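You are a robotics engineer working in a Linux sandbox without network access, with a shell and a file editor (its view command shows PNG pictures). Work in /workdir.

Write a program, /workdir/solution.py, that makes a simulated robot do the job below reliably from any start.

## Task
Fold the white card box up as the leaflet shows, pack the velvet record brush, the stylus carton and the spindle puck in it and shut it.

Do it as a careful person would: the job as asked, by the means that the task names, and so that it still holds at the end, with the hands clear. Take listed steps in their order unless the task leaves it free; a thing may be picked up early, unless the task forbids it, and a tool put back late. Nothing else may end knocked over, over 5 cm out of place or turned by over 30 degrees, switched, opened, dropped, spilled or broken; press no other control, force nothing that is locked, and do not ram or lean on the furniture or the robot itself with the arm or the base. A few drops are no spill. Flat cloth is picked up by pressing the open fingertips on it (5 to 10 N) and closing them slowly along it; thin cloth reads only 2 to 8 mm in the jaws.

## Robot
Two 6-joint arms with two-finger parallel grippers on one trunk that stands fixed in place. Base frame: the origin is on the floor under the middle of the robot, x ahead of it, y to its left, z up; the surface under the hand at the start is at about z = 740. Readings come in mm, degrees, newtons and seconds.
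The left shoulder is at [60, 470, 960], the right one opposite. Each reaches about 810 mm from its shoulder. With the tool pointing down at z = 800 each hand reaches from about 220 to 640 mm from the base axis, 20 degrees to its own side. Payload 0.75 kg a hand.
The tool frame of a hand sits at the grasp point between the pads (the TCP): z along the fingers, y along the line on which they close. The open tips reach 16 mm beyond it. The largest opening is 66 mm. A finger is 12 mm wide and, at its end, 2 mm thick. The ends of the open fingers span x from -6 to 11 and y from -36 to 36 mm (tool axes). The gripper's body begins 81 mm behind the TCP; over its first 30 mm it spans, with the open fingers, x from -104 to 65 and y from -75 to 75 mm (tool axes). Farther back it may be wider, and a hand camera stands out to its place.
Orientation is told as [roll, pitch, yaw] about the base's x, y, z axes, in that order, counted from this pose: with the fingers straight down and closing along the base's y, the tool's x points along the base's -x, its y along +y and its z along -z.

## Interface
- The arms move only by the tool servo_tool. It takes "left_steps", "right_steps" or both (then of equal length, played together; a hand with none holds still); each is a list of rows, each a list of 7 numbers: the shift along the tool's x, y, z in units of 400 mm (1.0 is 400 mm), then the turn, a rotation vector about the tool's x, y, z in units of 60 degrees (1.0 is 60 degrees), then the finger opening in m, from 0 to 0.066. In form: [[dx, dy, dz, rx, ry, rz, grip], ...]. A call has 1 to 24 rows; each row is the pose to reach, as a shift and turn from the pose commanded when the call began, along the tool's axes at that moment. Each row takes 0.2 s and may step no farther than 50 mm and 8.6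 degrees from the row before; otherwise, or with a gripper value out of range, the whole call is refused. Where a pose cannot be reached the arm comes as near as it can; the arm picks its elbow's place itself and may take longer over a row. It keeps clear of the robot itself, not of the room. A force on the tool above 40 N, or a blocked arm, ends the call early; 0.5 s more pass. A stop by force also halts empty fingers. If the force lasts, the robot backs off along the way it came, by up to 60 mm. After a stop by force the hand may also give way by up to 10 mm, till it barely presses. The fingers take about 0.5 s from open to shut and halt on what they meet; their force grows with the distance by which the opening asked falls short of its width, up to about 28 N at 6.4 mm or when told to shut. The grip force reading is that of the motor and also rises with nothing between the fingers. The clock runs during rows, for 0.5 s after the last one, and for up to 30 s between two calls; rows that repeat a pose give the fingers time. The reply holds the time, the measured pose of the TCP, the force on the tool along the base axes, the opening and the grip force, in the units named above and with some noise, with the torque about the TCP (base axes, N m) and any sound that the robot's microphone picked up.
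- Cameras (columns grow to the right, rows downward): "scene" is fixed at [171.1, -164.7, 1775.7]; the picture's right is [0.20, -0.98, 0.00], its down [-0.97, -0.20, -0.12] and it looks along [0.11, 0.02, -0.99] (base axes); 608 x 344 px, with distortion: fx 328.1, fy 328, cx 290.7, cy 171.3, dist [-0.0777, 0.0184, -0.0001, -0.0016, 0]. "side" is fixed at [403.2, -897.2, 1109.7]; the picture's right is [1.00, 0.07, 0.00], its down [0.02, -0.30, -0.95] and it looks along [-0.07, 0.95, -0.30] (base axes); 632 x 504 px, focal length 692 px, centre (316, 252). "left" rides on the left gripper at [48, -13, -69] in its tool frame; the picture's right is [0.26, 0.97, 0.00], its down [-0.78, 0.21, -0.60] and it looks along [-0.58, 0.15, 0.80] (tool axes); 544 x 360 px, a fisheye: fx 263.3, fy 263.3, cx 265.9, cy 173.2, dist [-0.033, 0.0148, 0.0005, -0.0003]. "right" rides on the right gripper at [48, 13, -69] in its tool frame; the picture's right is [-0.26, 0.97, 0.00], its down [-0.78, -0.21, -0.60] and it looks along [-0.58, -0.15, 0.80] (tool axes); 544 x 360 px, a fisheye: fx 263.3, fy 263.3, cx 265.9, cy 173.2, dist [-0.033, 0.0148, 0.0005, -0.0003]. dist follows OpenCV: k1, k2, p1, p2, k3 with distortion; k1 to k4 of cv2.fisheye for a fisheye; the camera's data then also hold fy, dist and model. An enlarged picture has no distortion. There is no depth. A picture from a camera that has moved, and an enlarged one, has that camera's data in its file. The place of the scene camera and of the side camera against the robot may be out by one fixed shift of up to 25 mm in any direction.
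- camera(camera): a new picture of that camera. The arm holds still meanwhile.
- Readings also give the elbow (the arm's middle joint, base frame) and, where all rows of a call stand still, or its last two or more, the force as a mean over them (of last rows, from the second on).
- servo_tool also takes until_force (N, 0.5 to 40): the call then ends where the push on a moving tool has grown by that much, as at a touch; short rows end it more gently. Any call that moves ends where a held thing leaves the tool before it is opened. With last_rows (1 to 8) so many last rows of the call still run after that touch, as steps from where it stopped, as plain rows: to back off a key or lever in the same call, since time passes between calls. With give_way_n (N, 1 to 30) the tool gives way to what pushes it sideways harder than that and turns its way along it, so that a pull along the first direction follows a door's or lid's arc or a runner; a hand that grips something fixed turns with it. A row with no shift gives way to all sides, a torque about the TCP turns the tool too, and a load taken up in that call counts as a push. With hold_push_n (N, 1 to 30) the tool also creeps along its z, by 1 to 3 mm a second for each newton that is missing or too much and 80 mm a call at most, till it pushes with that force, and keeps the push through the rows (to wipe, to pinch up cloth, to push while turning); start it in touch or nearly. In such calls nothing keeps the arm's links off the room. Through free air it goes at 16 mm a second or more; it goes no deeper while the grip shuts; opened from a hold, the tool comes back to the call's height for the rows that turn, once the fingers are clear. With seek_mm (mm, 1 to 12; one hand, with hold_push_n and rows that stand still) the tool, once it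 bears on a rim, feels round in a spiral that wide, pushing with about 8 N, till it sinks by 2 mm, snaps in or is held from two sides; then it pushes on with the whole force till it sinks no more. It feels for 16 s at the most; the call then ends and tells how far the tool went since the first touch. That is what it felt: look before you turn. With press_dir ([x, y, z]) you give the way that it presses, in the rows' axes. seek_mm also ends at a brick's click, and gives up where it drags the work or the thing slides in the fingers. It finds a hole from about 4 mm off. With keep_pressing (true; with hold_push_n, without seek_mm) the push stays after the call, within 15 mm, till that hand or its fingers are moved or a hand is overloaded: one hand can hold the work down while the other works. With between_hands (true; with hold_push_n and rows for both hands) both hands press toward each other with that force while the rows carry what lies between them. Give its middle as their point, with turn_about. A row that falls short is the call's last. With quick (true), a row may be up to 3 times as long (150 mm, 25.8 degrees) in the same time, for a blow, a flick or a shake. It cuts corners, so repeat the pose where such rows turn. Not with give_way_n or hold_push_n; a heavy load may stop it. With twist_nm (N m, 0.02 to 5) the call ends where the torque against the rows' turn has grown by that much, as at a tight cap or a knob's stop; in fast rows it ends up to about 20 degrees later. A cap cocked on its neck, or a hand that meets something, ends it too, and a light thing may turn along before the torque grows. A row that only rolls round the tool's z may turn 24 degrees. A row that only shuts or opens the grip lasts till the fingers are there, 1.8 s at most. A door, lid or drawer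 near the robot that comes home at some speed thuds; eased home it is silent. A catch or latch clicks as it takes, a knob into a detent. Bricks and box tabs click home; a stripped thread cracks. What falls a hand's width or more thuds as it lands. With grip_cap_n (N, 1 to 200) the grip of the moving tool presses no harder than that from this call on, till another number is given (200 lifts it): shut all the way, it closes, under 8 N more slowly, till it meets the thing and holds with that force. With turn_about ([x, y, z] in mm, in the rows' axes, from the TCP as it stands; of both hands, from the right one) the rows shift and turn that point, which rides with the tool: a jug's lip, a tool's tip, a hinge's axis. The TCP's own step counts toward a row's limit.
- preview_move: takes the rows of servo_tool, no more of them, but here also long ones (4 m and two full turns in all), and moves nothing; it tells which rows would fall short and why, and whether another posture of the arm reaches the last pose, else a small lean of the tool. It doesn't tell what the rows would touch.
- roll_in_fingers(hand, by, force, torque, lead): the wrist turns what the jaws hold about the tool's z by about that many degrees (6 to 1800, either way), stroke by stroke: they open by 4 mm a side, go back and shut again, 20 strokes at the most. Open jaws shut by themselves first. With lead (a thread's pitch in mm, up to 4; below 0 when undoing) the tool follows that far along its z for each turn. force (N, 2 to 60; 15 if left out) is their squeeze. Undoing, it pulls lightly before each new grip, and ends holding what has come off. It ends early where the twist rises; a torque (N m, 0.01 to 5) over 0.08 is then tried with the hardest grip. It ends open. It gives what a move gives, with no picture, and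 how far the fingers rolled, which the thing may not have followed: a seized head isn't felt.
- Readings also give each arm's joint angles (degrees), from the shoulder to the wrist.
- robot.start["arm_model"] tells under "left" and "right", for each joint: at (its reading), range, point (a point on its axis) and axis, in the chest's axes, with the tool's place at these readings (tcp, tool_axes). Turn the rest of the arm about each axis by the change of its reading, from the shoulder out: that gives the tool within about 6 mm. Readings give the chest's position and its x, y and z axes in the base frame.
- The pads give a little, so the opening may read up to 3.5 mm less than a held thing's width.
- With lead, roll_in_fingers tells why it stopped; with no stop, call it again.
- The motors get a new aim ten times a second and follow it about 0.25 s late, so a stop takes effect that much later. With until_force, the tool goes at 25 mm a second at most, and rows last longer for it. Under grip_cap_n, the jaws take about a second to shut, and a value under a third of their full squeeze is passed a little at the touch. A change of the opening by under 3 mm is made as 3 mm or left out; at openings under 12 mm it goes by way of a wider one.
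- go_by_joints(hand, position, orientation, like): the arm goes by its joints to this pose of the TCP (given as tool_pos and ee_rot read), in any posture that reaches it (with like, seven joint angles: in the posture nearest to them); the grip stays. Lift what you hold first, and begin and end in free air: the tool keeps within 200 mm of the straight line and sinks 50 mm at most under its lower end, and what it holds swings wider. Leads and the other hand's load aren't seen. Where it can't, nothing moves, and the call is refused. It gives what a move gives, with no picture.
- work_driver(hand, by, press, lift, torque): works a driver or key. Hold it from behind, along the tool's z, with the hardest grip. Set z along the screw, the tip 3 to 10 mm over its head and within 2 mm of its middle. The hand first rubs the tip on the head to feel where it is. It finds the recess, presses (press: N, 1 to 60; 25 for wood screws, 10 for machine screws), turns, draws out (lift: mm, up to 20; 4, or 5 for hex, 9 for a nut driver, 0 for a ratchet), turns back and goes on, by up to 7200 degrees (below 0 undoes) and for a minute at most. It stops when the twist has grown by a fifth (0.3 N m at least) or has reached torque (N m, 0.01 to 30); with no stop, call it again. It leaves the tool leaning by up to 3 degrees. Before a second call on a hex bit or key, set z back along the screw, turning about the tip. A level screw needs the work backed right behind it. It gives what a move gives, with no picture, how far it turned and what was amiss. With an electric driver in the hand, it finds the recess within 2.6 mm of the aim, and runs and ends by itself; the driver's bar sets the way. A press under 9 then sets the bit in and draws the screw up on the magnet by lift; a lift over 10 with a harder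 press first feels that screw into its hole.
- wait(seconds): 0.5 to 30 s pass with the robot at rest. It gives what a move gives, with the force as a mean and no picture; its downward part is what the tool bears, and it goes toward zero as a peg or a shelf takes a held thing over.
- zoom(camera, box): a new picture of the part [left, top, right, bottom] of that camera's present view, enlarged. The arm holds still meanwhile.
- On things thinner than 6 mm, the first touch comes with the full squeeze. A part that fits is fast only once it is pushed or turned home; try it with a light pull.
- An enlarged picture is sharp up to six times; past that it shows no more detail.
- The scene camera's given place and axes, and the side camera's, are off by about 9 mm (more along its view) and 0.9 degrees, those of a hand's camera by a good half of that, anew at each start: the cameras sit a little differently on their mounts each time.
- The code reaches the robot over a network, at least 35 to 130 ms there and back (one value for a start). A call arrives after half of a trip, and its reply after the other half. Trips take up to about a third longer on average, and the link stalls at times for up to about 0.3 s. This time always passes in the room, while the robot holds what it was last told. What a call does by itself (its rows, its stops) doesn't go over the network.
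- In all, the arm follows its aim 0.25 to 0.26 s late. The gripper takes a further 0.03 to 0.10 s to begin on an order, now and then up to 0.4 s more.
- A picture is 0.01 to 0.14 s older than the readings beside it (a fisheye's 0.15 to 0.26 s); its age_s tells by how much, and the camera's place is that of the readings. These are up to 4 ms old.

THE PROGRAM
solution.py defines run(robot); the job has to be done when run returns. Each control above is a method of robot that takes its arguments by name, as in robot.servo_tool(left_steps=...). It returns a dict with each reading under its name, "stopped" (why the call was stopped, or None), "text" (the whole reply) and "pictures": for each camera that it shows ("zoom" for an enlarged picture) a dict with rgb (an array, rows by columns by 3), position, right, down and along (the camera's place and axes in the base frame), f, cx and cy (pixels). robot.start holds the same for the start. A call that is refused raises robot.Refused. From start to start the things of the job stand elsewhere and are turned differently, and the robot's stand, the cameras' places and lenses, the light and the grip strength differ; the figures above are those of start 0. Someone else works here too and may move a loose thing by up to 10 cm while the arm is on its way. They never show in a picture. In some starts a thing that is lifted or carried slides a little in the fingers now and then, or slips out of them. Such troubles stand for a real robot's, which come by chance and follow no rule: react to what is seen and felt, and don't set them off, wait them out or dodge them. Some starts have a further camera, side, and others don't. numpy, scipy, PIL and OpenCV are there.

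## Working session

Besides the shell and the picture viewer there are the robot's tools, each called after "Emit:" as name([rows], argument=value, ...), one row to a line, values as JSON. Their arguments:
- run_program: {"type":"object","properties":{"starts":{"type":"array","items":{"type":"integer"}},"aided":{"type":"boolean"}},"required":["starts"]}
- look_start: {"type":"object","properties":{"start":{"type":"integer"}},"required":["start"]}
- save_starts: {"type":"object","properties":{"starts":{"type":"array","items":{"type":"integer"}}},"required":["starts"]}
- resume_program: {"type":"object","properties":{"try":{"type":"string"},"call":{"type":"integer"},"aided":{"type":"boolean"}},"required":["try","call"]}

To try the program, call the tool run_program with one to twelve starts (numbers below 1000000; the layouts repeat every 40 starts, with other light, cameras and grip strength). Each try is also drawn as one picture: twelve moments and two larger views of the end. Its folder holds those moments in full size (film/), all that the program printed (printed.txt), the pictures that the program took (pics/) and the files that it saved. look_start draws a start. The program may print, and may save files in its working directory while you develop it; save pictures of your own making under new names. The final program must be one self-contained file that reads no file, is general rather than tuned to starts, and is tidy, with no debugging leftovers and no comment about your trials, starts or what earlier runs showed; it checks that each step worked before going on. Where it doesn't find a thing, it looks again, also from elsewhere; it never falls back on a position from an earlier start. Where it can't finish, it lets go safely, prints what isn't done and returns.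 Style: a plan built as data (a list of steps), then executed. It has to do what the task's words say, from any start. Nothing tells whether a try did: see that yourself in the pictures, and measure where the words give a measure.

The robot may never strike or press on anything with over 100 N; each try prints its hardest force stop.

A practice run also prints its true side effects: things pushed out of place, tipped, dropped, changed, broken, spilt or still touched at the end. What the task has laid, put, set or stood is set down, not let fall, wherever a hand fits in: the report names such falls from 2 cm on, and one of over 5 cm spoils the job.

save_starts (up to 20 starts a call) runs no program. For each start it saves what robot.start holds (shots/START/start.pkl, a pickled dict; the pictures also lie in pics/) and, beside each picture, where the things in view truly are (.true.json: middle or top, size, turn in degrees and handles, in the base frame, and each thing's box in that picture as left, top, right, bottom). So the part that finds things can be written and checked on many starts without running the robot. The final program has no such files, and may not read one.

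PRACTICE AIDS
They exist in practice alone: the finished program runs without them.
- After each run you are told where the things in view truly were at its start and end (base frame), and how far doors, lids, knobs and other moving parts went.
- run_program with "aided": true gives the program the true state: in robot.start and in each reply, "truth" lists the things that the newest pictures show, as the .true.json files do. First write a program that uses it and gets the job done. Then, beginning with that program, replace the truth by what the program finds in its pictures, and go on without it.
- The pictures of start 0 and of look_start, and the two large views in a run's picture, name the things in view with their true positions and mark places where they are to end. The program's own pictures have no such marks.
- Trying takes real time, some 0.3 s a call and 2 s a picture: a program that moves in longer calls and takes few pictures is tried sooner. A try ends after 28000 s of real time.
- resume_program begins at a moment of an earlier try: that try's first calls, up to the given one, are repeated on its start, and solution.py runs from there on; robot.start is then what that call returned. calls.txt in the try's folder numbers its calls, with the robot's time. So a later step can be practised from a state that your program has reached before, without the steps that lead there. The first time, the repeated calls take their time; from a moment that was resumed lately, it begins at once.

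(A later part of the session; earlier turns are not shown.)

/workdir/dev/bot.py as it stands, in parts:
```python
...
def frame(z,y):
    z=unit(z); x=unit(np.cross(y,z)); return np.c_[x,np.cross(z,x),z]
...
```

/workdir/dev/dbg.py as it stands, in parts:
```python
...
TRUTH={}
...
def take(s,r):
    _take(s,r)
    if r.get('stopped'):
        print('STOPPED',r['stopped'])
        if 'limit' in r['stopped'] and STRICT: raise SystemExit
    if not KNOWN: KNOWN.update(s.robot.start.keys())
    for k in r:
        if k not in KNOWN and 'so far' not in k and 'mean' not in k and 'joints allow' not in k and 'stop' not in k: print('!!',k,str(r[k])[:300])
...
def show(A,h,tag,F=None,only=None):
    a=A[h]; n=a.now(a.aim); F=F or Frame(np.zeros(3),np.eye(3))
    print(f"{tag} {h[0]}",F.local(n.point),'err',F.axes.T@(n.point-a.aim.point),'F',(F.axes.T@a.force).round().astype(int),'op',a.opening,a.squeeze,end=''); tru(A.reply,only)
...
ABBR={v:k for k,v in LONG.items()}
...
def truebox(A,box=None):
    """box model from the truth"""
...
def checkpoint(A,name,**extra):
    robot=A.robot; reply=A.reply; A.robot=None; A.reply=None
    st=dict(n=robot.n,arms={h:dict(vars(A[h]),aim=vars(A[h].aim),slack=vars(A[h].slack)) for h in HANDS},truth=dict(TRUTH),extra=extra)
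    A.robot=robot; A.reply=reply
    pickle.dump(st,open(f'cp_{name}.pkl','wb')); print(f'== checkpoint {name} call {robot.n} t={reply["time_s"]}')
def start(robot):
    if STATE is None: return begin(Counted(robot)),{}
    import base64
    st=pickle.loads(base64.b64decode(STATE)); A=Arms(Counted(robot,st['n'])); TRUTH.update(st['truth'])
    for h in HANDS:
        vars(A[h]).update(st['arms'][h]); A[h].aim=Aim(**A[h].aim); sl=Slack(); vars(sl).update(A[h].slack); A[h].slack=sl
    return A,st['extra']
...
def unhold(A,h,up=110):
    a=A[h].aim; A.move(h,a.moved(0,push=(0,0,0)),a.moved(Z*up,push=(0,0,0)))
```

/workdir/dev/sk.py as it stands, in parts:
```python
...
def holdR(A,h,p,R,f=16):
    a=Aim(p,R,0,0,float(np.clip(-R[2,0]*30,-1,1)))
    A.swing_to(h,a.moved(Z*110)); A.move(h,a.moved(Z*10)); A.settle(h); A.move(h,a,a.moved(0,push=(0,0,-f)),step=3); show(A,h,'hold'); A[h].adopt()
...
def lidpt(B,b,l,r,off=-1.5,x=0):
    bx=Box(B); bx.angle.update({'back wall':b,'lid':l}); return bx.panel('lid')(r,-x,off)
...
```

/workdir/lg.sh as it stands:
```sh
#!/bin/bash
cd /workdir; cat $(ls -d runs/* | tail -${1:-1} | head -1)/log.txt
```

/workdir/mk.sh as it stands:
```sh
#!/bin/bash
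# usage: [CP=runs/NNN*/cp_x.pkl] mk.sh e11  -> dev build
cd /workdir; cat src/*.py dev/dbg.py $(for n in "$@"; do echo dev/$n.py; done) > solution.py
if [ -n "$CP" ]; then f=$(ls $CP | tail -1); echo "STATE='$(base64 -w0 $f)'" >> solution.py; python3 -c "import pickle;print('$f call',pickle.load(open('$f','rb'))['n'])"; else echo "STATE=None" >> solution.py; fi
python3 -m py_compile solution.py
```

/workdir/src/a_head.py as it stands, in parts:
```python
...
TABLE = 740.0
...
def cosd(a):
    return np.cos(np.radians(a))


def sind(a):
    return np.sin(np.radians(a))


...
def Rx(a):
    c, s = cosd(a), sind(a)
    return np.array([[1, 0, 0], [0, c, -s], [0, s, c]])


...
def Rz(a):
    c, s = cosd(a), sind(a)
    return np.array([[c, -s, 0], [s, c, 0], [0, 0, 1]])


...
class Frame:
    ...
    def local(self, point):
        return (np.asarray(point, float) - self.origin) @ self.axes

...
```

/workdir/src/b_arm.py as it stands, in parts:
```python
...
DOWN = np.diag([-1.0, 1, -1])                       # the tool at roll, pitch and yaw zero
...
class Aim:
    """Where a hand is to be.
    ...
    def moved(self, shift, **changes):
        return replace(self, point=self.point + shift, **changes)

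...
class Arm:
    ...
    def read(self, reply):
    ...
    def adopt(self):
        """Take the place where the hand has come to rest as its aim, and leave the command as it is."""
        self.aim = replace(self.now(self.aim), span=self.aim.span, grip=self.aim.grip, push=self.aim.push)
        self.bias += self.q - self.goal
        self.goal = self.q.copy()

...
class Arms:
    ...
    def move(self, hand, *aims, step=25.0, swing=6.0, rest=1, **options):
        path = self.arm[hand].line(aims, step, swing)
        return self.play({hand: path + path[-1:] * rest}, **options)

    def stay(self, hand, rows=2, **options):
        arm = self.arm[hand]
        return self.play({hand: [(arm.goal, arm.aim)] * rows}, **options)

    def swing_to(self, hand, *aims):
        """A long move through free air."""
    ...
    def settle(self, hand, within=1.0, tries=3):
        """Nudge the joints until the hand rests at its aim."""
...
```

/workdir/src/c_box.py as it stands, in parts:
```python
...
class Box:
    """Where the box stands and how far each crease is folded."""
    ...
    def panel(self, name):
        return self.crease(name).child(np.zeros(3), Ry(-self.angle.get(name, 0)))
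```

Emit:
resume_program(try="044_start8", call=313, aided=true)

```text
start 8: the program ran to its end; ended at 806 s after 46 calls; force stops 1, the hardest at 40 N; side effects: care box is still touched; care box lid is still touched; picture: runs/045_start8/film.png
truly, at the start (base frame, mm): white card box middle [343.0, 69.0, 741.0], turned 3.0 degrees; velvet record brush middle [423.0, -366.0, 750.0], turned -64.0 degrees; white card box inside top [342.0, 71.0, 743.0], turned 3.0 degrees; stylus carton middle [437.0, -241.0, 749.0], turned 93.0 degrees; spindle puck middle [465.0, -150.0, 748.0], turned 19.0 degrees; white card box back wall middle [336.0, 177.0, 741.0], turned to -0.0 degrees (shut 90.0, open 0.0); white card box left side middle [230.0, 62.0, 741.0], turned to -0.0 degrees (shut 90.0, open 0.0); white card box right side middle [456.0, 76.0, 741.0], turned to -0.0 degrees (shut 90.0, open 0.0); white card box front wall middle [349.0, -39.0, 741.0], turned to -0.0 degrees (shut 90.0, open 0.0); white card box left back ear middle [223.0, 170.0, 741.0], turned to 0.0 degrees (shut 90.0, open 0.0); white card box right back ear middle [449.0, 183.0, 741.0], turned to 0.0 degrees (shut 90.0, open 0.0); white card box wall top middle [351.0, -69.0, 741.0], turned to -0.0 degrees (shut 90.0, open 0.0); white card box left front ear middle [236.0, -45.0, 741.0], turned to -0.0 degrees (shut 90.0, open 0.0); white card box right front ear middle [462.0, -32.0, 741.0], turned to -0.0 degrees (shut 90.0, open 0.0); white card box inner wall middle [352.0, -98.0, 741.0], turned to -0.0 degrees (shut 90.0, open 0.0); white card box lid middle [330.0, 280.0, 741.0], turned to 0.0 degrees (shut 90.0, open 0.0)
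truly, at the end (base frame, mm): white card box middle [402.0, -66.0, 742.0], turned -4.0 degrees; velvet record brush middle [423.0, -366.0, 750.0], turned -64.0 degrees; white card box inside top [402.0, -64.0, 743.0], turned -4.0 degrees; stylus carton middle [437.0, -241.0, 749.0], turned 93.0 degrees; spindle puck middle [330.0, -302.0, 748.0], turned 15.0 degrees; white card box lid flap middle [412.0, 63.0, 921.0], turned to 55.6 degrees (shut 90.0, open 0.0); white card box lid middle [413.0, 73.0, 831.0], turned to 70.8 degrees (shut 90.0, open 0.0); white card box back wall middle [410.0, 41.0, 748.0], turned to 14.3 degrees (shut 90.0, open 0.0); white card box right back ear middle [465.0, 8.0, 768.0], turned to 88.6 degrees (shut 90.0, open 0.0); white card box left back ear middle [351.0, 18.0, 769.0], turned to 87.4 degrees (shut 90.0, open 0.0); white card box right lid wing middle [492.0, 47.0, 836.0], turned to 91.9 degrees (shut 90.0, open 0.0); white card box right side middle [489.0, -73.0, 768.0], turned to 90.0 degrees (shut 90.0, open 0.0); white card box left side middle [315.0, -60.0, 768.0], turned to 88.5 degrees (shut 90.0, open 0.0); white card box left lid wing middle [327.0, 59.0, 836.0], turned to 84.0 degrees (shut 90.0, open 0.0); white card box inner wall middle [397.0, -141.0, 769.0], turned to 98.3 degrees (shut 90.0, open 0.0); white card box front wall middle [396.0, -148.0, 768.0], turned to 89.5 degrees (shut 90.0, open 0.0)
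truly, parts that move: white card box back wall turns from 90 (shut) to 0 (open) degrees: -0 at the start, -0.1 to 15.2 on the way, 14.3 at the end; white card box left side turns from 90 (shut) to 0 (open) degrees: -0 at the start, -0 to 89.7 on the way, 88.5 at the end; white card box right side turns from 90 (shut) to 0 (open) degrees: -0 at the start, -0 to 90 on the way, 90 at the end; white card box front wall turns from 90 (shut) to 0 (open) degrees: -0 at the start, -0 to 89.5 on the way, 89.5 at the end; white card box left back ear turns from 90 (shut) to 0 (open) degrees: 0 at the start, 0 to 91.8 on the way, 87.4 at the end; white card box right back ear turns from 90 (shut) to 0 (open) degrees: 0 at the start, 0 to 91.8 on the way, 88.6 at the end; white card box wall top turns from 90 (shut) to 0 (open) degrees: -0 at the start, -0 to 80.8 on the way, 80.8 at the end; white card box left front ear turns from 90 (shut) to 0 (open) degrees: -0 at the start, -0 to 89.7 on the way, 89.7 at the end
```

```bash
cd /workdir; ./lg.sh
```

```text
press l [-16.4   0.3   2. ] err [0.5 0.3 0.5] F [-3 -3 22] op 65.3 0.1 | 
closed l [-13.6   0.4   1.6] err [ 2.8  0.1 -0.4] F [ 9  6 20] op 57.4 8.3 | FL=0.5
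rolled 42 w 57 l [-11.8   0.8   2.2] err [ 4.6  0.5 -0.4] F [ 7  5 21] op 53.1 6.4 | FL=40.3
let go l [-15.6   0.3  11.2] err [-1.2 -0.   0.6] F [-6 -7 -6] op 65.7 0.1 | box=(392, 6, 742, 5, 0) FL=15.7
press l [-19.8   0.9   1.5] err [-0.6  0.9 -0. ] F [ 1  1 18] op 65.7 0.3 | 
closed l [-19.    1.4   1.7] err [0.8 0.5 0.2] F [ 6  5 18] op 61.7 6.6 | FL=16.0
rolled 80 w 50 l [-18.4   2.    3.1] err [1.4 1.1 0.7] F [ 8  7 20] op 47.9 4.5 | FL=81.1
let go l [-17.9  -0.6  11.2] err [-0.1 -1.5  0.8] F [-4 -6 -5] op 66.0 0.1 | box=(396, 5, 742, 5, 0) FL=39.4
press l [-26.1  -0.2   1.6] err [ 1.  -0.2  0.1] F [-3 -8 22] op 65.7 0.0 | 
closed l [-25.6   0.4   1.5] err [ 0.5  0.6 -0.1] F [ 5  2 16] op 56.1 2.0 | FL=43.3
rolled 105 w 35 l [-24.5   1.    2.4] err [1.6 1.3 0.1] F [ 5  2 16] op 28.7 0.0 | FL=109.9
let go l [-23.8   0.1  10.6] err [0.3 0.4 0.3] F [-6 -7 -4] op 66.0 0.2 | FL=55.5
== checkpoint flap call 339 t=769.5
hold r [395.7   0.7 743.2] err [-0.7  0.7  0.2] F [ 6  6 17] op 0.0 19.9 | box=(396, 5, 741, 5, 0)
before l [  0.7 314.6   4.8] err [ 0.7  0.6 -0.2] F [ 6 -1 -8] op 0.0 19.3 | FL=55.5 LID=-0.0 BW=0.0
touch l [ -0.7 293.7   5. ] err [-0.7  0.7 -0. ] F [-3  2 -2] op 0.0 19.8 | FL=62.1 LID=-0.0 BW=0.0
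5,4 l [  1.5 287.1  20.7] err [ 1.5  2.  -0.6] F [ 5  2 -8] op 0.0 19.4 | FL=59.8 LID=3.5
10,8 l [  2.5 283.1  40.5] err [ 2.5  6.7 -2.5] F [ 5  9 -7] op 0.0 18.9 | box=(396, 4, 741, 5, 0) FL=58.1 LID=10.0
18,13 l [  4.8 265.2  73.9] err [4.8 8.7 1. ] F [-3 15 -1] op 0.0 19.0 | box=(397, 1, 741, 4, 0) FL=55.7 LID=28.7 BW=-0.0
28,18 l [  5.8 231.3 115.8] err [5.8 5.  7.3] F [-1 12  5] op 0.0 18.9 | FL=55.7 LID=48.9 BW=-0.0
40,27 l [  3.8 172.  149. ] err [3.8 1.9 4.5] F [ 2  2 -2] op 0.0 19.2 | FL=55.7 LID=74.2 BW=0.4
55,35 l [  1.5 114.2 149.6] err [1.5 0.7 0.6] F [-4  5  3] op 0.0 19.4 | FL=55.7 LID=88.3
70,42 l [ 15.7  80.  141. ] err [15.7 14.   2. ] F [-4 22  6] op 0.0 19.7 | box=(400, -3, 741, 2, 0) FL=55.7 LID=83.3 LS=88.6 RBE=91.8 LBE=91.8
STOPPED stopped in row 5 (left hand): the force on the tool passed its limit at 40 N (the readings are from after the stop); the commanded pose is now the measured one
```

```bash
cd /workdir; cat >> dev/sk.py <<'EOF'
def sweep1(A,box,lean=48):
    h='left'; B=box.frame; N=['BW','LID','FL']; R=B.axes@Rx(-lean)@DOWN; face=115-lean
    def P(b,l,m):
        if b+l<face: p=lidpt(B,b,l,154)-B.axes@np.array([0,cosd(face),sind(face)])*m+B.axes@Y*1.5
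        else: p=lidpt(B,b,l,154-m)
        return Aim(p,R,0,-1,0)
    a=Aim(B(0,304,4),R,0,-1,0)
    A.swing_to(h,a.moved(B.axes@Y*20+Z*70)); A.move(h,a.moved(B.axes@Y*10)); A.settle(h); show(A,h,'before',B,N)
    A.move(h,a,Aim(B(0,292,4),R,0,-1,0),step=4); show(A,h,'touch',B,N)
    for l in (5,10,20,30,42):
        A.move(h,P(0,l,0),step=8); show(A,h,f'0,{l}',B,N)
    A.move(h,P(0,30,0),P(0,17,0),P(0,17,0).moved(B.axes@Y*14),step=10); show(A,h,'off',B,N)
    l0=TRUTH['LID']; b0=TRUTH['BW']
    A.move(h,P(b0,l0,25).moved(B.axes@Y*14),P(b0,l0,25),step=8); show(A,h,'under',B,N)
    for b,l,m in ((8,22,25),(18,25,25),(30,28,24),(45,32,23),(60,37,22),(75,42,21),(90,48,20)):
        A.move(h,P(b,l,m),step=8); show(A,h,f'{b},{l}',B,N)
    A.stay(h,10); show(A,h,'dwell',B,N)
    A.move(h,*[P(b,l,m) for b,l,m in ((80,42,20),(60,30,20),(45,22,20),(38,18,20))],step=15); show(A,h,'back',B,N)
    A.move(h,A[h].aim.moved(B.axes@Y*50)); show(A,h,'free',B,N)
EOF
cat > dev/e14.py <<'EOF'
def run(robot):
    A,_=start(robot); box=truebox(A); h='left'
    holdR(A,'right',box.frame(0,-5,3),box.frame.axes@Rx(20)@DOWN)
    sweep1(A,box); unhold(A,'right'); truebox(A,box); checkpoint(A,'lidup')
EOF
CP='runs/045*/cp_flap.pkl' ./mk.sh sk e14
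```

```text
runs/045_start8/cp_flap.pkl call 339
```

Emit:
resume_program(try="045_start8", call=339, aided=true)

```text
start 8: the program ran to its end; ended at 820 s after 28 calls; force stops 1, the hardest at 40 N; side effects: care box is still touched; care box lid is still touched; care box flap is still touched; picture: runs/046_start8/film.png
truly, at the start (base frame, mm): white card box middle [343.0, 69.0, 741.0], turned 3.0 degrees; velvet record brush middle [423.0, -366.0, 750.0], turned -64.0 degrees; white card box inside top [342.0, 71.0, 743.0], turned 3.0 degrees; stylus carton middle [437.0, -241.0, 749.0], turned 93.0 degrees; spindle puck middle [465.0, -150.0, 748.0], turned 19.0 degrees; white card box back wall middle [336.0, 177.0, 741.0], turned to -0.0 degrees (shut 90.0, open 0.0); white card box left side middle [230.0, 62.0, 741.0], turned to -0.0 degrees (shut 90.0, open 0.0); white card box right side middle [456.0, 76.0, 741.0], turned to -0.0 degrees (shut 90.0, open 0.0); white card box front wall middle [349.0, -39.0, 741.0], turned to -0.0 degrees (shut 90.0, open 0.0); white card box left back ear middle [223.0, 170.0, 741.0], turned to 0.0 degrees (shut 90.0, open 0.0); white card box right back ear middle [449.0, 183.0, 741.0], turned to 0.0 degrees (shut 90.0, open 0.0); white card box wall top middle [351.0, -69.0, 741.0], turned to -0.0 degrees (shut 90.0, open 0.0); white card box left front ear middle [236.0, -45.0, 741.0], turned to -0.0 degrees (shut 90.0, open 0.0); white card box right front ear middle [462.0, -32.0, 741.0], turned to -0.0 degrees (shut 90.0, open 0.0); white card box inner wall middle [352.0, -98.0, 741.0], turned to -0.0 degrees (shut 90.0, open 0.0); white card box lid middle [330.0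, 280.0, 741.0], turned to 0.0 degrees (shut 90.0, open 0.0)
truly, at the end (base frame, mm): white card box middle [408.0, -5.0, 741.0], turned 4.0 degrees; velvet record brush middle [423.0, -366.0, 750.0], turned -64.0 degrees; white card box inside top [408.0, -3.0, 743.0], turned 4.0 degrees; stylus carton middle [437.0, -241.0, 749.0], turned 93.0 degrees; spindle puck middle [330.0, -302.0, 748.0], turned 15.0 degrees; white card box lid flap middle [410.0, -27.0, 932.0], turned to 24.5 degrees (shut 90.0, open 0.0); white card box lid middle [406.0, 34.0, 858.0], turned to 35.9 degrees (shut 90.0, open 0.0); white card box inner wall middle [413.0, -80.0, 769.0], turned to 98.3 degrees (shut 90.0, open 0.0); white card box front wall middle [414.0, -87.0, 768.0], turned to 89.5 degrees (shut 90.0, open 0.0); white card box wall top middle [414.0, -84.0, 795.0], turned to 80.8 degrees (shut 90.0, open 0.0); white card box right side middle [495.0, 1.0, 768.0], turned to 90.0 degrees (shut 90.0, open 0.0); white card box left side middle [322.0, -11.0, 768.0], turned to 89.6 degrees (shut 90.0, open 0.0); white card box back wall middle [403.0, 77.0, 768.0], turned to 88.5 degrees (shut 90.0, open 0.0); white card box right lid wing middle [488.0, 21.0, 849.0], turned to 92.0 degrees (shut 90.0, open 0.0); white card box right back ear middle [460.0, 77.0, 768.0], turned to 89.5 degrees (shut 90.0, open 0.0); white card box left lid wing middle [324.0, 10.0, 849.0], turned to 87.5 degrees (shut 90.0, open 0.0)
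truly, parts that move: white card box back wall turns from 90 (shut) to 0 (open) degrees: -0 at the start, -0.1 to 88.5 on the way, 88.5 at the end; white card box left side turns from 90 (shut) to 0 (open) degrees: -0 at the start, -0 to 89.6 on the way, 89.6 at the end; white card box right side turns from 90 (shut) to 0 (open) degrees: -0 at the start, -0 to 90 on the way, 90 at the end; white card box front wall turns from 90 (shut) to 0 (open) degrees: -0 at the start, -0 to 89.5 on the way, 89.5 at the end; white card box left back ear turns from 90 (shut) to 0 (open) degrees: 0 at the start, 0 to 88.8 on the way, 88.8 at the end; white card box right back ear turns from 90 (shut) to 0 (open) degrees: 0 at the start, 0 to 89.5 on the way, 89.5 at the end; white card box wall top turns from 90 (shut) to 0 (open) degrees: -0 at the start, -0 to 80.8 on the way, 80.8 at the end; white card box left front ear turns from 90 (shut) to 0 (open) degrees: -0 at the start, -0 to -0 on the way, -0 at the end
```

```bash
cd /workdir; ./lg.sh
```

```text
hold r [396.7   1.6 742.9] err [ 0.3  1.7 -0.1] F [ 6  6 16] op 0.0 20.0 | box=(396, 5, 741, 5, 0)
before l [  2.5 313.5   4.9] err [ 2.5 -0.5  0.9] F [ 2  2 -7] op 0.0 19.0 | FL=55.5 LID=-0.0 BW=0.0
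touch l [  1.3 292.1   5.4] err [1.3 0.1 1.4] F [-2  3 -1] op 0.0 19.4 | FL=64.3 LID=-0.0 BW=0.0
0,5 l [  1.  290.6  14. ] err [1.  1.  0.5] F [ 6  2 -8] op 0.0 18.8 | FL=62.2 LID=1.7 BW=1.4
0,10 l [  1.  289.2  26.6] err [ 1.   1.2 -0.1] F [ 5  1 -9] op 0.0 19.8 | FL=60.1 LID=3.6 BW=3.6
0,20 l [  1.2 283.2  53.6] err [1.2 1.9 0.8] F [ 7  2 -8] op 0.0 19.4 | FL=59.7 LID=8.0 BW=8.0
0,30 l [  0.3 271.3  77.9] err [0.3 1.1 0.7] F [ 0  3 -7] op 0.0 19.2 | FL=56.1 LID=13.1 BW=12.5
0,42 l [  0.4 253.9 104.3] err [0.4 2.4 0.9] F [-1  6 -4] op 0.0 19.1 | box=(396, 4, 741, 5, 0) FL=55.7 LID=28.0 BW=10.1
off l [  0.9 297.2  47.2] err [ 0.9 -0.6  2.1] F [ 4 -2 -3] op 0.0 19.7 | FL=55.7 LID=9.1 BW=-0.0
under l [ -0.2 278.7   2.1] err [-0.2  0.   0.7] F [-5  2  6] op 0.0 19.4 | FL=55.5 LID=8.4
8,22 l [  0.4 260.4  62.5] err [0.4 0.5 0.9] F [ 7  0 -8] op 0.0 19.4 | FL=55.5 LID=19.2
18,25 l [  0.2 238.1  98.6] err [ 0.2  0.7 -0.2] F [ 1  1 -6] op 0.0 19.2 | FL=55.5 LID=27.5
30,28 l [ -0.3 203.5 135.2] err [-0.3  1.  -0.5] F [ 0  2 -7] op 0.0 19.8 | FL=55.5 LID=33.4
45,32 l [ -0.1 151.4 166.3] err [-0.1  1.4  0. ] F [ 0  1 -6] op 0.0 19.1 | FL=55.5 LID=37.9 BW=39.9
60,37 l [  0.6  94.8 179. ] err [0.6 1.3 0.4] F [-6  7  2] op 0.0 19.1 | FL=55.5 LID=37.9 BW=58.6 LBE=87.6
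75,42 l [  0.8  37.  173.5] err [0.8 0.7 1.7] F [-6  6  2] op 0.0 19.6 | FL=55.5 LID=37.7 BW=77.6 RBE=88.9 LBE=88.8
STOPPED stopped in row 9 (left hand): the force on the tool passed its limit at 40 N (the readings are from after the stop); the commanded pose is now the measured one
```

```bash
cd /workdir; ls runs/046*/film; cat runs/046*/calls.txt | tail -12 | cut -c1-150; python3 dev/mont.py 046 'film/*' 9,10,11 3 520
```

```text
00_720s.png
01_720s.png
02_759s.png
03_759s.png
04_759s.png
05_770s.png
06_770s.png
07_811s.png
08_811s.png
09_811s.png
10_820s.png
11_820s.png
356 795.8 s servo_tool
357 797.3 s servo_tool
358 799.1 s servo_tool
359 801.9 s servo_tool
360 804.2 s servo_tool
361 806.6 s servo_tool
362 808.6 s servo_tool
363 810.7 s servo_tool
364 813.1 s servo_tool
365 815.5 s servo_tool
366 817.8 s servo_tool
367 820.0 s servo_tool
runs/046_start8 3
```

View /workdir/pics/a.png

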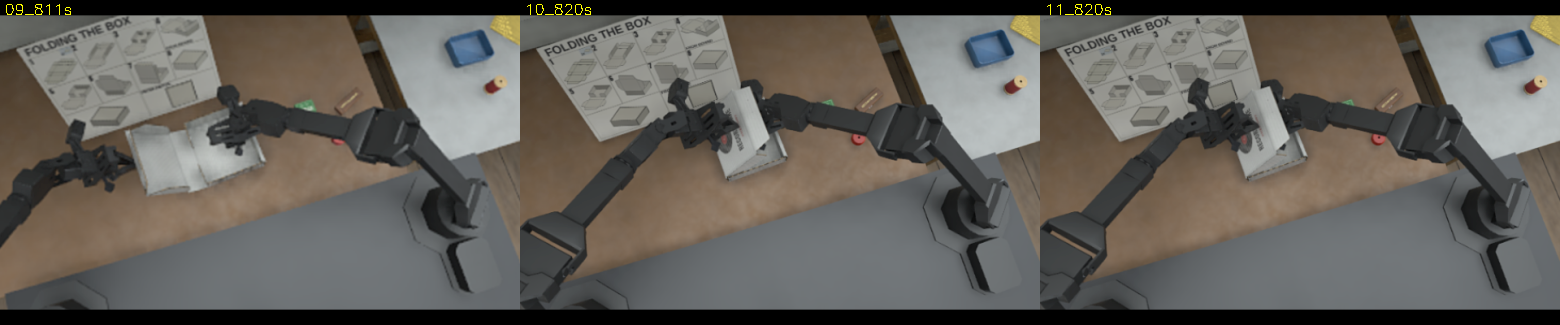

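```bash
cd /workdir; python3 - <<'EOF'
s=open('dev/sk.py').read()
s=s.replace("(60,37,22),(75,42,21),(90,48,20)):","(60,37,22),(72,40,21)):").replace("((80,42,20),(60,30,20),(45,22,20),(38,18,20))","((60,33,20),(45,24,20),(33,14,20))")
s+='''
def flappt(B,al,f,r,b=90):
    bx=Box(B); bx.angle.update({'back wall':b,'lid':180-b-al,'flap':f}); return bx.panel('flap')(r,0,-1.5)
def lower_lid(A,box,lean=42):
    h='left'; B=box.frame; N=['BW','LID','FL','RW','LW']; R=B.axes@Rx(-lean)@DOWN; face=115-lean
    def P(b,l,r,span=66):
        if b+l<face: p=lidpt(B,b,l,154)-B.axes@np.array([0,cosd(face),sind(face)])*(154-r)+B.axes@Y*1.5
        else: p=lidpt(B,b,l,r)+B.axes@Y*1.2
        return Aim(p,R,span,-1,0)
    holdR(A,'right',B(0,-76,56.3),B.axes@Rx(48)@DOWN,12)
    b0,l0=TRUTH['BW'],TRUTH['LID']; a=P(b0,l0,130)
    A.swing_to(h,a.moved(B.axes@Y*50+Z*10)); A.move(h,a,step=10); show(A,h,'touch',B,N)
    for b,l,r in ((55,25,130),(68,32,130),(68,32,90),(68,32,50),(80,33,50),(91,36,50)):
        A.move(h,P(b,l,r),step=8); show(A,h,f'{b},{l},{r}',B,N)
    A.move(h,P(91,48,50),step=5); show(A,h,'48',B,N)
    a=A['right'].aim; A.move('right',a.moved(0,push=(0,0,0)),a.moved(Z*8-B.axes@Y*10,push=(0,0,0)),a.moved(Z*20-B.axes@Y*55,push=(0,0,0)))
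    for l in (56,62,67):
        A.move(h,P(91,l,50),step=4); show(A,h,f'{l}',B,N)
    A.move(h,P(91,67,50,62),step=4); show(A,h,'backed',B,N)
def tuck(A,box,lean=42):
    h='right'; B=box.frame; N=['BW','LID','FL']; R=B.axes@Rx(35)@DOWN; RL=B.axes@Rx(-lean)@DOWN
    F=lambda al,f,r=27: Aim(flappt(B,al,f,r)-B.axes@Y*1.2,R,0,1,0)
    def P(al):
        p=lidpt(B,90,90-al,50)+B.axes@Y*1.2; return Aim(p,RL,(83.1-B.local(p)[1])/cosd(lean),-1,0)
    a=F(23,55); A.move(h,a.moved(-B.axes@Y*25+Z*5)); A.settle(h); A.move(h,a,step=5); show(A,h,'touch',B,N)
    for al,f in ((24,70),(24,85),(23,100),(21,110),(17,109),(13,104)):
        A.move(h,F(al,f),step=4); show(A,h,f'{al},{f}',B,N)
    A.move('left',P(12),step=4); show(A,'left','follow',B,N); checkpoint(A,'in')
    A.move(h,A[h].aim.moved(-B.axes@Y*15+Z*2),step=4); show(A,h,'off',B,N)
    for al in (8,4,0,-3):
        A.move('left',P(al),step=4); show(A,'left',f'{al}',B,N)
    A.move(h,A[h].aim.moved(-B.axes@Y*30+Z*40))
    A.move('left',A['left'].aim.moved(Z*4,span=66),step=2); show(A,'left','eased',B,N)
    A.move('left',A['left'].aim.moved(Z*60+B.axes@Y*40),step=5); show(A,'left','free',B,N)
    A.take(A.robot.wait(seconds=10)); show(A,'left','later',B,N)
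'''
open('dev/sk.py','w').write(s)
EOF
cat > dev/e14.py <<'EOF'
def run(robot):
    A,_=start(robot); box=truebox(A); h='left'
    holdR(A,'right',box.frame(0,-5,3),box.frame.axes@Rx(20)@DOWN)
    sweep1(A,box); unhold(A,'right'); truebox(A,box); checkpoint(A,'lidup')
    lower_lid(A,box); truebox(A,box); checkpoint(A,'low')
    tuck(A,box); truebox(A,box)
EOF
CP='runs/045*/cp_flap.pkl' ./mk.sh sk e14
```

```text
runs/045_start8/cp_flap.pkl call 339
```

Emit:
resume_program(try="045_start8", call=339, aided=true)

```text
start 8: the program ran to its end; ended at 803 s after 19 calls; force stops 1, the hardest at 42 N; side effects: care box is still touched; picture: runs/047_start8/film.png
truly, at the start (base frame, mm): white card box middle [343.0, 69.0, 741.0], turned 3.0 degrees; velvet record brush middle [423.0, -366.0, 750.0], turned -64.0 degrees; white card box inside top [342.0, 71.0, 743.0], turned 3.0 degrees; stylus carton middle [437.0, -241.0, 749.0], turned 93.0 degrees; spindle puck middle [465.0, -150.0, 748.0], turned 19.0 degrees; white card box back wall middle [336.0, 177.0, 741.0], turned to -0.0 degrees (shut 90.0, open 0.0); white card box left side middle [230.0, 62.0, 741.0], turned to -0.0 degrees (shut 90.0, open 0.0); white card box right side middle [456.0, 76.0, 741.0], turned to -0.0 degrees (shut 90.0, open 0.0); white card box front wall middle [349.0, -39.0, 741.0], turned to -0.0 degrees (shut 90.0, open 0.0); white card box left back ear middle [223.0, 170.0, 741.0], turned to 0.0 degrees (shut 90.0, open 0.0); white card box right back ear middle [449.0, 183.0, 741.0], turned to 0.0 degrees (shut 90.0, open 0.0); white card box wall top middle [351.0, -69.0, 741.0], turned to -0.0 degrees (shut 90.0, open 0.0); white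 card box left front ear middle [236.0, -45.0, 741.0], turned to -0.0 degrees (shut 90.0, open 0.0); white card box right front ear middle [462.0, -32.0, 741.0], turned to -0.0 degrees (shut 90.0, open 0.0); white card box inner wall middle [352.0, -98.0, 741.0], turned to -0.0 degrees (shut 90.0, open 0.0); white card box lid middle [330.0, 280.0, 741.0], turned to 0.0 degrees (shut 90.0, open 0.0)
truly, at the end (base frame, mm): white card box middle [395.0, 3.0, 741.0], turned 5.0 degrees; velvet record brush middle [423.0, -366.0, 750.0], turned -64.0 degrees; white card box inside top [395.0, 5.0, 743.0], turned 5.0 degrees; stylus carton middle [437.0, -241.0, 749.0], turned 93.0 degrees; spindle puck middle [330.0, -302.0, 748.0], turned 15.0 degrees; white card box lid flap middle [371.0, 299.0, 778.0], turned to 55.5 degrees (shut 90.0, open 0.0); white card box inner wall middle [401.0, -71.0, 769.0], turned to 98.3 degrees (shut 90.0, open 0.0); white card box front wall middle [402.0, -78.0, 768.0], turned to 89.5 degrees (shut 90.0, open 0.0); white card box wall top middle [402.0, -75.0, 795.0], turned to 80.8 degrees (shut 90.0, open 0.0); white card box right side middle [482.0, 10.0, 768.0], turned to 90.0 degrees (shut 90.0, open 0.0); white card box left side middle [309.0, -4.0, 768.0], turned to 89.6 degrees (shut 90.0, open 0.0); white card box lid middle [378.0, 213.0, 750.0], turned to 6.6 degrees (shut 90.0, open 0.0); white card box right back ear middle [446.0, 87.0, 768.0], turned to 87.9 degrees (shut 90.0, open 0.0); white card box left back ear middle [332.0, 78.0, 768.0], turned to 86.5 degrees (shut 90.0, open 0.0); white card box back wall middle [387.0, 111.0, 741.0], turned to -0.0 degrees (shut 90.0, open 0.0); white card box right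 lid wing middle [459.0, 221.0, 771.0], turned to 92.0 degrees (shut 90.0, open 0.0)
truly, parts that move: white card box back wall turns from 90 (shut) to 0 (open) degrees: -0 at the start, -0 to 12.4 on the way, -0 at the end; white card box left side turns from 90 (shut) to 0 (open) degrees: -0 at the start, -0 to 89.6 on the way, 89.6 at the end; white card box right side turns from 90 (shut) to 0 (open) degrees: -0 at the start, -0 to 90 on the way, 90 at the end; white card box front wall turns from 90 (shut) to 0 (open) degrees: -0 at the start, -0 to 89.5 on the way, 89.5 at the end; white card box left back ear turns from 90 (shut) to 0 (open) degrees: 0 at the start, 0 to 86.6 on the way, 86.5 at the end; white card box right back ear turns from 90 (shut) to 0 (open) degrees: 0 at the start, 0 to 87.9 on the way, 87.9 at the end; white card box wall top turns from 90 (shut) to 0 (open) degrees: -0 at the start, -0 to 80.8 on the way, 80.8 at the end; white card box left front ear turns from 90 (shut) to 0 (open) degrees: -0 at the start, -0 to -0 on the way, -0 at the end
```

```bash
cd /workdir; ./lg.sh | tail -n +14
```

```text
(no output)
```

```bash
cd /workdir; ./lg.sh | tail -n 5
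```

```text
0,20 l [  0.2 283.9  53.2] err [0.2 2.6 0.4] F [ 6  2 -1] op 0.0 18.8 | FL=60.2 LID=7.9 BW=7.2
0,30 l [  0.1 274.2  77.6] err [0.1 4.  0.4] F [ 0  6 -6] op 0.0 19.3 | FL=60.2 LID=13.7 BW=10.3
0,42 l [ -0.2 254.8 103.9] err [-0.2  3.2  0.5] F [-1  6 -4] op 0.0 19.4 | FL=55.7 LID=24.4 BW=12.4
off l [  0.4 298.7  46.9] err [0.4 0.9 1.8] F [ 4 -2 -3] op 0.0 19.2 | FL=55.7 LID=8.0 BW=0.0
STOPPED stopped in row 9 (left hand): the force on the tool passed its limit at 42 N (the readings are from after the stop); the commanded pose is now the measured one
```

```bash
cd /workdir; python3 - <<'EOF'
s=open('dev/sk.py').read()
s=s.replace("for l in (5,10,20,30,42):\n        A.move(h,P(0,l,0),step=8); show(A,h,f'0,{l}',B,N)\n    A.move(h,P(0,30,0),P(0,17,0),P(0,17,0).moved(B.axes@Y*14),step=10)",
"A.move(h,*[P(0,l,0) for l in (5,10,20,30,42)],P(6,48,0),step=8); show(A,h,'pass1',B,N)\n    A.move(h,P(0,42,0),P(0,30,0),P(0,20,0),P(0,20,0).moved(B.axes@Y*14),step=10)")
s=s.replace("A.move(h,P(b0,l0,25).moved(B.axes@Y*14),P(b0,l0,25),step=8)","a=P(b0,l0,25); a.point[2]=max(a.point[2],TABLE+5); A.move(h,a.moved(B.axes@Y*14),a,step=8)")
open('dev/sk.py','w').write(s)
EOF
CP='runs/045*/cp_flap.pkl' ./mk.sh sk e14
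```

```text
runs/045_start8/cp_flap.pkl call 339
```

Emit:
resume_program(try="045_start8", call=339, aided=true)

```text
start 8: the program ran to its end; ended at 903 s after 71 calls; force stops 0; side effects: none; picture: runs/048_start8/film.png
truly, at the start (base frame, mm): white card box middle [343.0, 69.0, 741.0], turned 3.0 degrees; velvet record brush middle [423.0, -366.0, 750.0], turned -64.0 degrees; white card box inside top [342.0, 71.0, 743.0], turned 3.0 degrees; stylus carton middle [437.0, -241.0, 749.0], turned 93.0 degrees; spindle puck middle [465.0, -150.0, 748.0], turned 19.0 degrees; white card box back wall middle [336.0, 177.0, 741.0], turned to -0.0 degrees (shut 90.0, open 0.0); white card box left side middle [230.0, 62.0, 741.0], turned to -0.0 degrees (shut 90.0, open 0.0); white card box right side middle [456.0, 76.0, 741.0], turned to -0.0 degrees (shut 90.0, open 0.0); white card box front wall middle [349.0, -39.0, 741.0], turned to -0.0 degrees (shut 90.0, open 0.0); white card box left back ear middle [223.0, 170.0, 741.0], turned to 0.0 degrees (shut 90.0, open 0.0); white card box right back ear middle [449.0, 183.0, 741.0], turned to 0.0 degrees (shut 90.0, open 0.0); white card box wall top middle [351.0, -69.0, 741.0], turned to -0.0 degrees (shut 90.0, open 0.0); white card box left front ear middle [236.0, -45.0, 741.0], turned to -0.0 degrees (shut 90.0, open 0.0); white card box right front ear middle [462.0, -32.0, 741.0], turned to -0.0 degrees (shut 90.0, open 0.0); white card box inner wall middle [352.0, -98.0, 741.0], turned to -0.0 degrees (shut 90.0, open 0.0); white card box lid middle [330.0, 280.0, 741.0], turned to 0.0 degrees (shut 90.0, open 0.0)
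truly, at the end (base frame, mm): white card box middle [416.0, -258.0, 741.0], turned 3.0 degrees; velvet record brush middle [422.0, -388.0, 750.0], turned -62.0 degrees; white card box inside top [416.0, -256.0, 743.0], turned 3.0 degrees; stylus carton middle [458.0, -365.0, 749.0], turned 93.0 degrees; spindle puck middle [325.0, -363.0, 748.0], turned -5.0 degrees; white card box lid flap middle [404.0, -49.0, 905.0], turned to 55.4 degrees (shut 90.0, open 0.0); white card box lid middle [406.0, -83.0, 821.0], turned to 38.0 degrees (shut 90.0, open 0.0); white card box wall top middle [421.0, -336.0, 795.0], turned to 88.6 degrees (shut 90.0, open 0.0); white card box left lid wing middle [324.0, -103.0, 836.0], turned to 87.0 degrees (shut 90.0, open 0.0); white card box right lid wing middle [488.0, -94.0, 836.0], turned to 92.0 degrees (shut 90.0, open 0.0); white card box right side middle [503.0, -253.0, 768.0], turned to 90.0 degrees (shut 90.0, open 0.0); white card box inner wall middle [421.0, -333.0, 769.0], turned to 90.6 degrees (shut 90.0, open 0.0); white card box right back ear middle [469.0, -176.0, 768.0], turned to 87.8 degrees (shut 90.0, open 0.0); white card box left side middle [330.0, -263.0, 768.0], turned to 89.4 degrees (shut 90.0, open 0.0); white card box left back ear middle [354.0, -181.0, 768.0], turned to 86.5 degrees (shut 90.0, open 0.0); white card box front wall middle [421.0, -340.0, 768.0], turned to 89.5 degrees (shut 90.0, open 0.0)
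truly, parts that move: white card box back wall turns from 90 (shut) to 0 (open) degrees: -0 at the start, -0 to 43.5 on the way, 17.5 at the end; white card box left side turns from 90 (shut) to 0 (open) degrees: -0 at the start, -0 to 89.6 on the way, 89.4 at the end; white card box right side turns from 90 (shut) to 0 (open) degrees: -0 at the start, -0 to 90 on the way, 90 at the end; white card box front wall turns from 90 (shut) to 0 (open) degrees: -0 at the start, -0 to 90.4 on the way, 89.5 at the end; white card box left back ear turns from 90 (shut) to 0 (open) degrees: 0 at the start, 0 to 101.6 on the way, 86.5 at the end; white card box right back ear turns from 90 (shut) to 0 (open) degrees: 0 at the start, 0 to 101.2 on the way, 87.8 at the end; white card box wall top turns from 90 (shut) to 0 (open) degrees: -0 at the start, -0 to 88.7 on the way, 88.6 at the end; white card box left front ear turns from 90 (shut) to 0 (open) degrees: -0 at the start, -0 to -0 on the way, -0 at the end
```

```bash
cd /workdir; ./lg.sh | tail -n +4
```

```text
pass1 l [ -0.9 230.  130.2] err [-0.9  2.5 -0.6] F [ 0  3 -5] op 0.0 18.8 | FL=55.7 LID=39.6 BW=11.4
off l [ -0.5 295.3  54.7] err [-0.5 -0.   2. ] F [ 1 -2 -2] op 0.0 19.8 | FL=55.6 LID=14.0 BW=-0.0
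under l [ -1.7 276.4  13.5] err [-1.7  0.2 -0.8] F [-5  2  5] op 0.0 19.4 | FL=55.6 LID=14.0
8,22 l [ -1.  260.6  61. ] err [-1.   0.7 -0.5] F [ 6 -2 -8] op 0.0 19.2 | FL=55.6 LID=23.4
18,25 l [ -1.  239.4  96.6] err [-1.   2.  -2.2] F [-1  1 -7] op 0.0 19.0 | box=(396, 4, 741, 5, 0) FL=55.5 LID=32.3
30,28 l [ -1.2 204.1 133.4] err [-1.2  1.6 -2.3] F [ 0  2 -7] op 0.0 19.4 | FL=55.5 LID=39.1
45,32 l [ -1.  152.  164.7] err [-1.   1.9 -1.6] F [ 0  2 -6] op 0.0 19.2 | FL=55.5 LID=46.2 BW=33.3
60,37 l [  1.6  94.6 178.3] err [ 1.6  1.1 -0.3] F [-3  4  2] op 0.0 19.7 | FL=55.5 LID=61.7 BW=39.7
72,40 l [  1.3  54.5 175.6] err [ 1.3  5.  -0.2] F [-8 15  4] op 0.0 19.4 | box=(396, 4, 741, 4, 0) FL=55.5 LID=73.4 RBE=97.1 LBE=96.2 BW=42.1
dwell l [  1.3  52.6 176.2] err [1.3 3.1 0.4] F [-7 10  3] op 0.0 19.8 | FL=55.5 LID=72.4 RBE=101.2 LBE=101.6 BW=43.5
back l [ -0.2 226.2 123.5] err [-0.2  0.3 -0.1] F [ 1 -1  4] op 0.0 19.4 | FL=55.5 LID=35.2 RBE=88.3 LBE=86.9 BW=17.6
free l [ -0.5 276.8 123.6] err [-0.5  1.   0.1] F [ 8 -3 -5] op 0.0 18.9 | FL=55.5 BW=17.6 LID=35.2
== checkpoint lidup call 367 t=825.3
hold r [401.2 -73.  796.1] err [-1.  -0.9 -0.2] F [-2 -1 15] op 0.0 19.6 | box=(397, 4, 741, 5, 0) FW=90.1
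touch l [ -0.7 220.7 116.6] err [-0.7 -0.2  0.2] F [-7  3  3] op 65.7 0.0 | FL=55.5 LID=35.1 RW=92.0 LW=87.2 BW=17.5
55,25,130 l [ -1.1 137.4 171.6] err [-1.1  0.1 -1.1] F [ 1  2 -6] op 65.7 0.1 | box=(397, 4, 742, 5, 0) FL=55.5 LID=55.2 RW=92.0 LW=87.2 BW=31.7
68,32,130 l [ -0.8  82.5 179.1] err [-0.8  0.9  0.2] F [-6  7  1] op 65.7 0.0 | FL=55.5 LID=69.6 RW=92.0 LW=87.2 BW=37.1
68,32,90 l [  0.5  88.2 140.2] err [ 0.5 -0.3  0.7] F [1 0 3] op 65.7 0.0 | LID=75.7 FL=55.5 RW=92.0 LW=87.2 BW=34.4
68,32,50 l [  1.2  96.5 102.1] err [1.2 1.  1.9] F [2 1 5] op 65.7 0.0 | LID=75.7 BW=37.9 RW=92.0 LBE=87.4 LW=87.2 FL=55.5
80,33,50 l [ -0.4  74.7 100.3] err [-0.4  0.9  0. ] F [-6  6  3] op 65.7 0.0 | box=(409, -109, 741, 6, 0) LID=42.9 LBE=87.9 RBE=89.3 FL=55.4 WT=88.7 IW=90.5 BW=19.5 RW=92.0
91,36,50 l [-0.2 53.7 95.8] err [-0.2  0.7  0.5] F [-5  7  3] op 65.7 0.0 | LID=46.7 LBE=86.9 RBE=88.3 BW=21.9 RW=92.0 FL=55.4
48 l [ 0.1 44.7 89.4] err [ 0.1 -0.4  1. ] F [-6  6  4] op 65.7 0.0 | LID=48.7 RW=92.0 BW=22.5 LW=87.0
56 l [-0.5 40.4 84.3] err [-0.5 -0.4  1.3] F [-4  6  4] op 65.7 0.0 | box=(408, -112, 741, 6, 0) LID=47.8 FW=89.5 RW=92.0 LW=87.0 BW=22.7 FL=55.4
62 l [-0.3 37.8 79.6] err [-0.3 -0.2  1.1] F [-5  7  5] op 65.7 0.0 | box=(408, -115, 741, 6, 0) LID=47.2 RW=92.0 BW=22.6 LW=87.0 FL=55.4
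67 l [-0.2 35.9 76.3] err [-0.2 -0.2  1.7] F [-4  6  4] op 65.7 0.1 | box=(408, -117, 741, 5, 0) LID=46.7 BW=22.5 RW=92.0 LW=87.0 FL=55.4
backed l [ 0.5 35.5 75.9] err [ 0.5 -0.6  1.3] F [-4  5  2] op 61.7 0.0 | box=(408, -119, 742, 5, 0) LID=46.1 RW=92.0 BW=22.3 LW=87.0 FL=55.4
== checkpoint low call 387 t=858.7
touch r [  0.7 -85.5 100.7] err [ 0.7 -0.2 -1. ] F [-8 -3  3] op 0.0 19.8 | box=(409, -122, 742, 5, 0) LID=45.6 BW=22.1 FL=55.4
24,70 r [  1.1 -79.8  97.8] err [ 1.1  0.5 -1. ] F [-8 -4  2] op 0.0 20.0 | LID=45.6 BW=22.1 FL=55.4
24,85 r [  0.7 -74.7  93.5] err [ 0.7  0.1 -0.8] F [-8 -3  2] op 0.0 19.8 | LID=45.5 BW=22.1 FL=55.4
23,100 r [  1.3 -68.7  88.4] err [ 1.3  0.4 -0.3] F [-7 -3  3] op 0.0 20.6 | LID=45.5 BW=22.1 FL=55.4
21,110 r [  0.9 -64.8  82.2] err [ 0.9  0.7 -0.6] F [-7 -3  4] op 0.0 19.7 | LID=45.5 BW=22.1 FL=55.4
17,109 r [ -0.4 -66.8  70.8] err [-0.4  0.8 -1.8] F [3 2 3] op 0.0 19.8 | LID=45.5 BW=22.1 FL=55.4
13,104 r [ -0.4 -71.   59.8] err [-0.4 -0.1 -2.3] F [3 1 4] op 0.0 19.7 | box=(409, -123, 742, 5, 0) LID=45.4 BW=22.1 FL=55.4
follow l [-1.2 33.8 69.6] err [-1.2 -0.4  3.3] F [-6 10  5] op 64.7 0.0 | box=(416, -238, 741, 4, 0) LID=51.5 RBE=87.8 BW=19.2 FL=55.4
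== checkpoint in call 400 t=880.7
off r [ -0.8 -85.8  63.2] err [-0.8  0.1 -1. ] F [ 9  3 -6] op 0.0 19.2 | box=(416, -239, 741, 4, 0) LID=51.6 BW=19.2
8 l [-0.5 32.2 66. ] err [-0.5 -1.3  3. ] F [-7  9  5] op 64.7 0.1 | box=(416, -244, 741, 4, 0) LID=51.9 BW=17.3
4 l [-0.3 31.1 64.2] err [-0.3 -2.   4.7] F [-3  6  5] op 64.7 0.1 | box=(415, -249, 742, 3, 0) LID=51.3 BW=16.3 FL=55.4
0 l [-0.3 30.9 61.4] err [-0.3 -1.9  5.4] F [-4  8  6] op 64.7 0.1 | LID=54.9 BW=13.0 FL=55.4
-3 l [-0.1 31.2 57.8] err [-0.1 -1.6  4.5] F [-4  7  6] op 64.7 0.1 | box=(416, -256, 742, 3, 0) LID=51.8 BW=13.1 FL=55.4
eased l [ 0.6 31.3 60.6] err [ 0.6 -1.5  3.2] F [ 6 -8 -7] op 64.7 0.1 | box=(416, -258, 742, 3, 0) LID=46.3 BW=17.5 FL=55.4
free l [ -0.9  73.2 117.6] err [-0.9  0.4  0.2] F [ 5 -9 -7] op 64.7 0.1 | box=(416, -258, 741, 3, 0) FL=55.4 LID=38.0
later l [ -0.8  74.  119.9] err [-0.8  1.2  2.5] F [ 4 -5 -5] op 64.7 0.0 | FL=55.4 LID=38.0
```

```bash
cd /workdir
python3 - <<'EOF'
s=open('dev/sk.py').read()
s=s.replace("holdR(A,'right',B(0,-76,56.3),B.axes@Rx(48)@DOWN,12)","hook(A,B)")
s+='''
def hook(A,B,f=12):
    h='right'; a=Aim(B(0,-76,56.3),B.axes@Rx(48)@DOWN,14,1,0)
    A.swing_to(h,a.moved(Z*70-B.axes@Y*20)); A.move(h,a.moved(Z*6-B.axes@Y*2)); A.settle(h); A.move(h,a,a.moved(0,push=(0,0,-f)),step=3); show(A,h,'hook',B); A[h].adopt()
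def unhook(A,B):
    a=A['right'].aim; A.move('right',a.moved(0,push=(0,0,0)),a.moved(Z*8-B.axes@Y*10,push=(0,0,0)),a.moved(Z*20-B.axes@Y*55,push=(0,0,0)))
def ear3(A,h,box,sx,sy,goal=168,lean=20,z=11,r=38):
    name=('right' if sx>0 else 'left')+(' back' if sy>0 else ' front')+' ear'; N=[ABBR[name],'RS' if sx>0 else 'LS']; B=box.frame
    R=B.axes@Rx(-sy*lean)@Rz(90*sy)@DOWN
    G=lambda x,y,w,z=z: Aim(B(sx*x,sy*y,z),R,w,sx*sy,1)
    arc=lambda p,r=r: (87-r*sind(p)+1.5*cosd(p),78.2+r*cosd(p)+1.5*sind(p))
    A.swing_to(h,G(50,100,66,85)); A.move(h,G(50,98,66),step=12); A.settle(h,1.5)
    A.move(h,*[G(*arc(p),66) for p in (90,110,125)],step=8); show(A,h,f'pass2',B,N)
    x,y=arc(goal); x0,y0=arc(125)
    A.move(h,*[G(x0,y0,w) for w in np.linspace(66,90-x0,5)[1:]]); show(A,h,'near',B,N)
    A.move(h,*[G(*arc(p),88.5-arc(p)[0]) for p in np.linspace(125,goal,6)[1:]],step=4,rest=10,grip_cap_n=14); show(A,h,f'squeezed {88.5-x:.0f}',B,N)
    A.move(h,*[G(*arc(p),90-arc(p)[0]) for p in (145,130,115,100)],G(*arc(85),66),G(*arc(70),66),step=10); show(A,h,'back',B,N)
    A.move(h,G(52,105,66,85),step=20); show(A,h,'done',B,N)
'''
open('dev/sk.py','w').write(s)
EOF
cat > dev/e14.py <<'EOF'
def run(robot):
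    A,_=start(robot); box=truebox(A); h='left'
    hook(A,box.frame); ear3(A,h,box,1,1); ear3(A,h,box,-1,1); truebox(A,box); checkpoint(A,'ears')
    sweep1(A,box); unhook(A,box.frame); truebox(A,box); checkpoint(A,'lidup')
    if TRUTH['BW']<30: return
    lower_lid(A,box); truebox(A,box); checkpoint(A,'low')
    if TRUTH['BW']<80: return
    tuck(A,box); truebox(A,box)
EOF
CP='runs/045*/cp_flap.pkl' ./mk.sh sk e14
```

```text
runs/045_start8/cp_flap.pkl call 339
```

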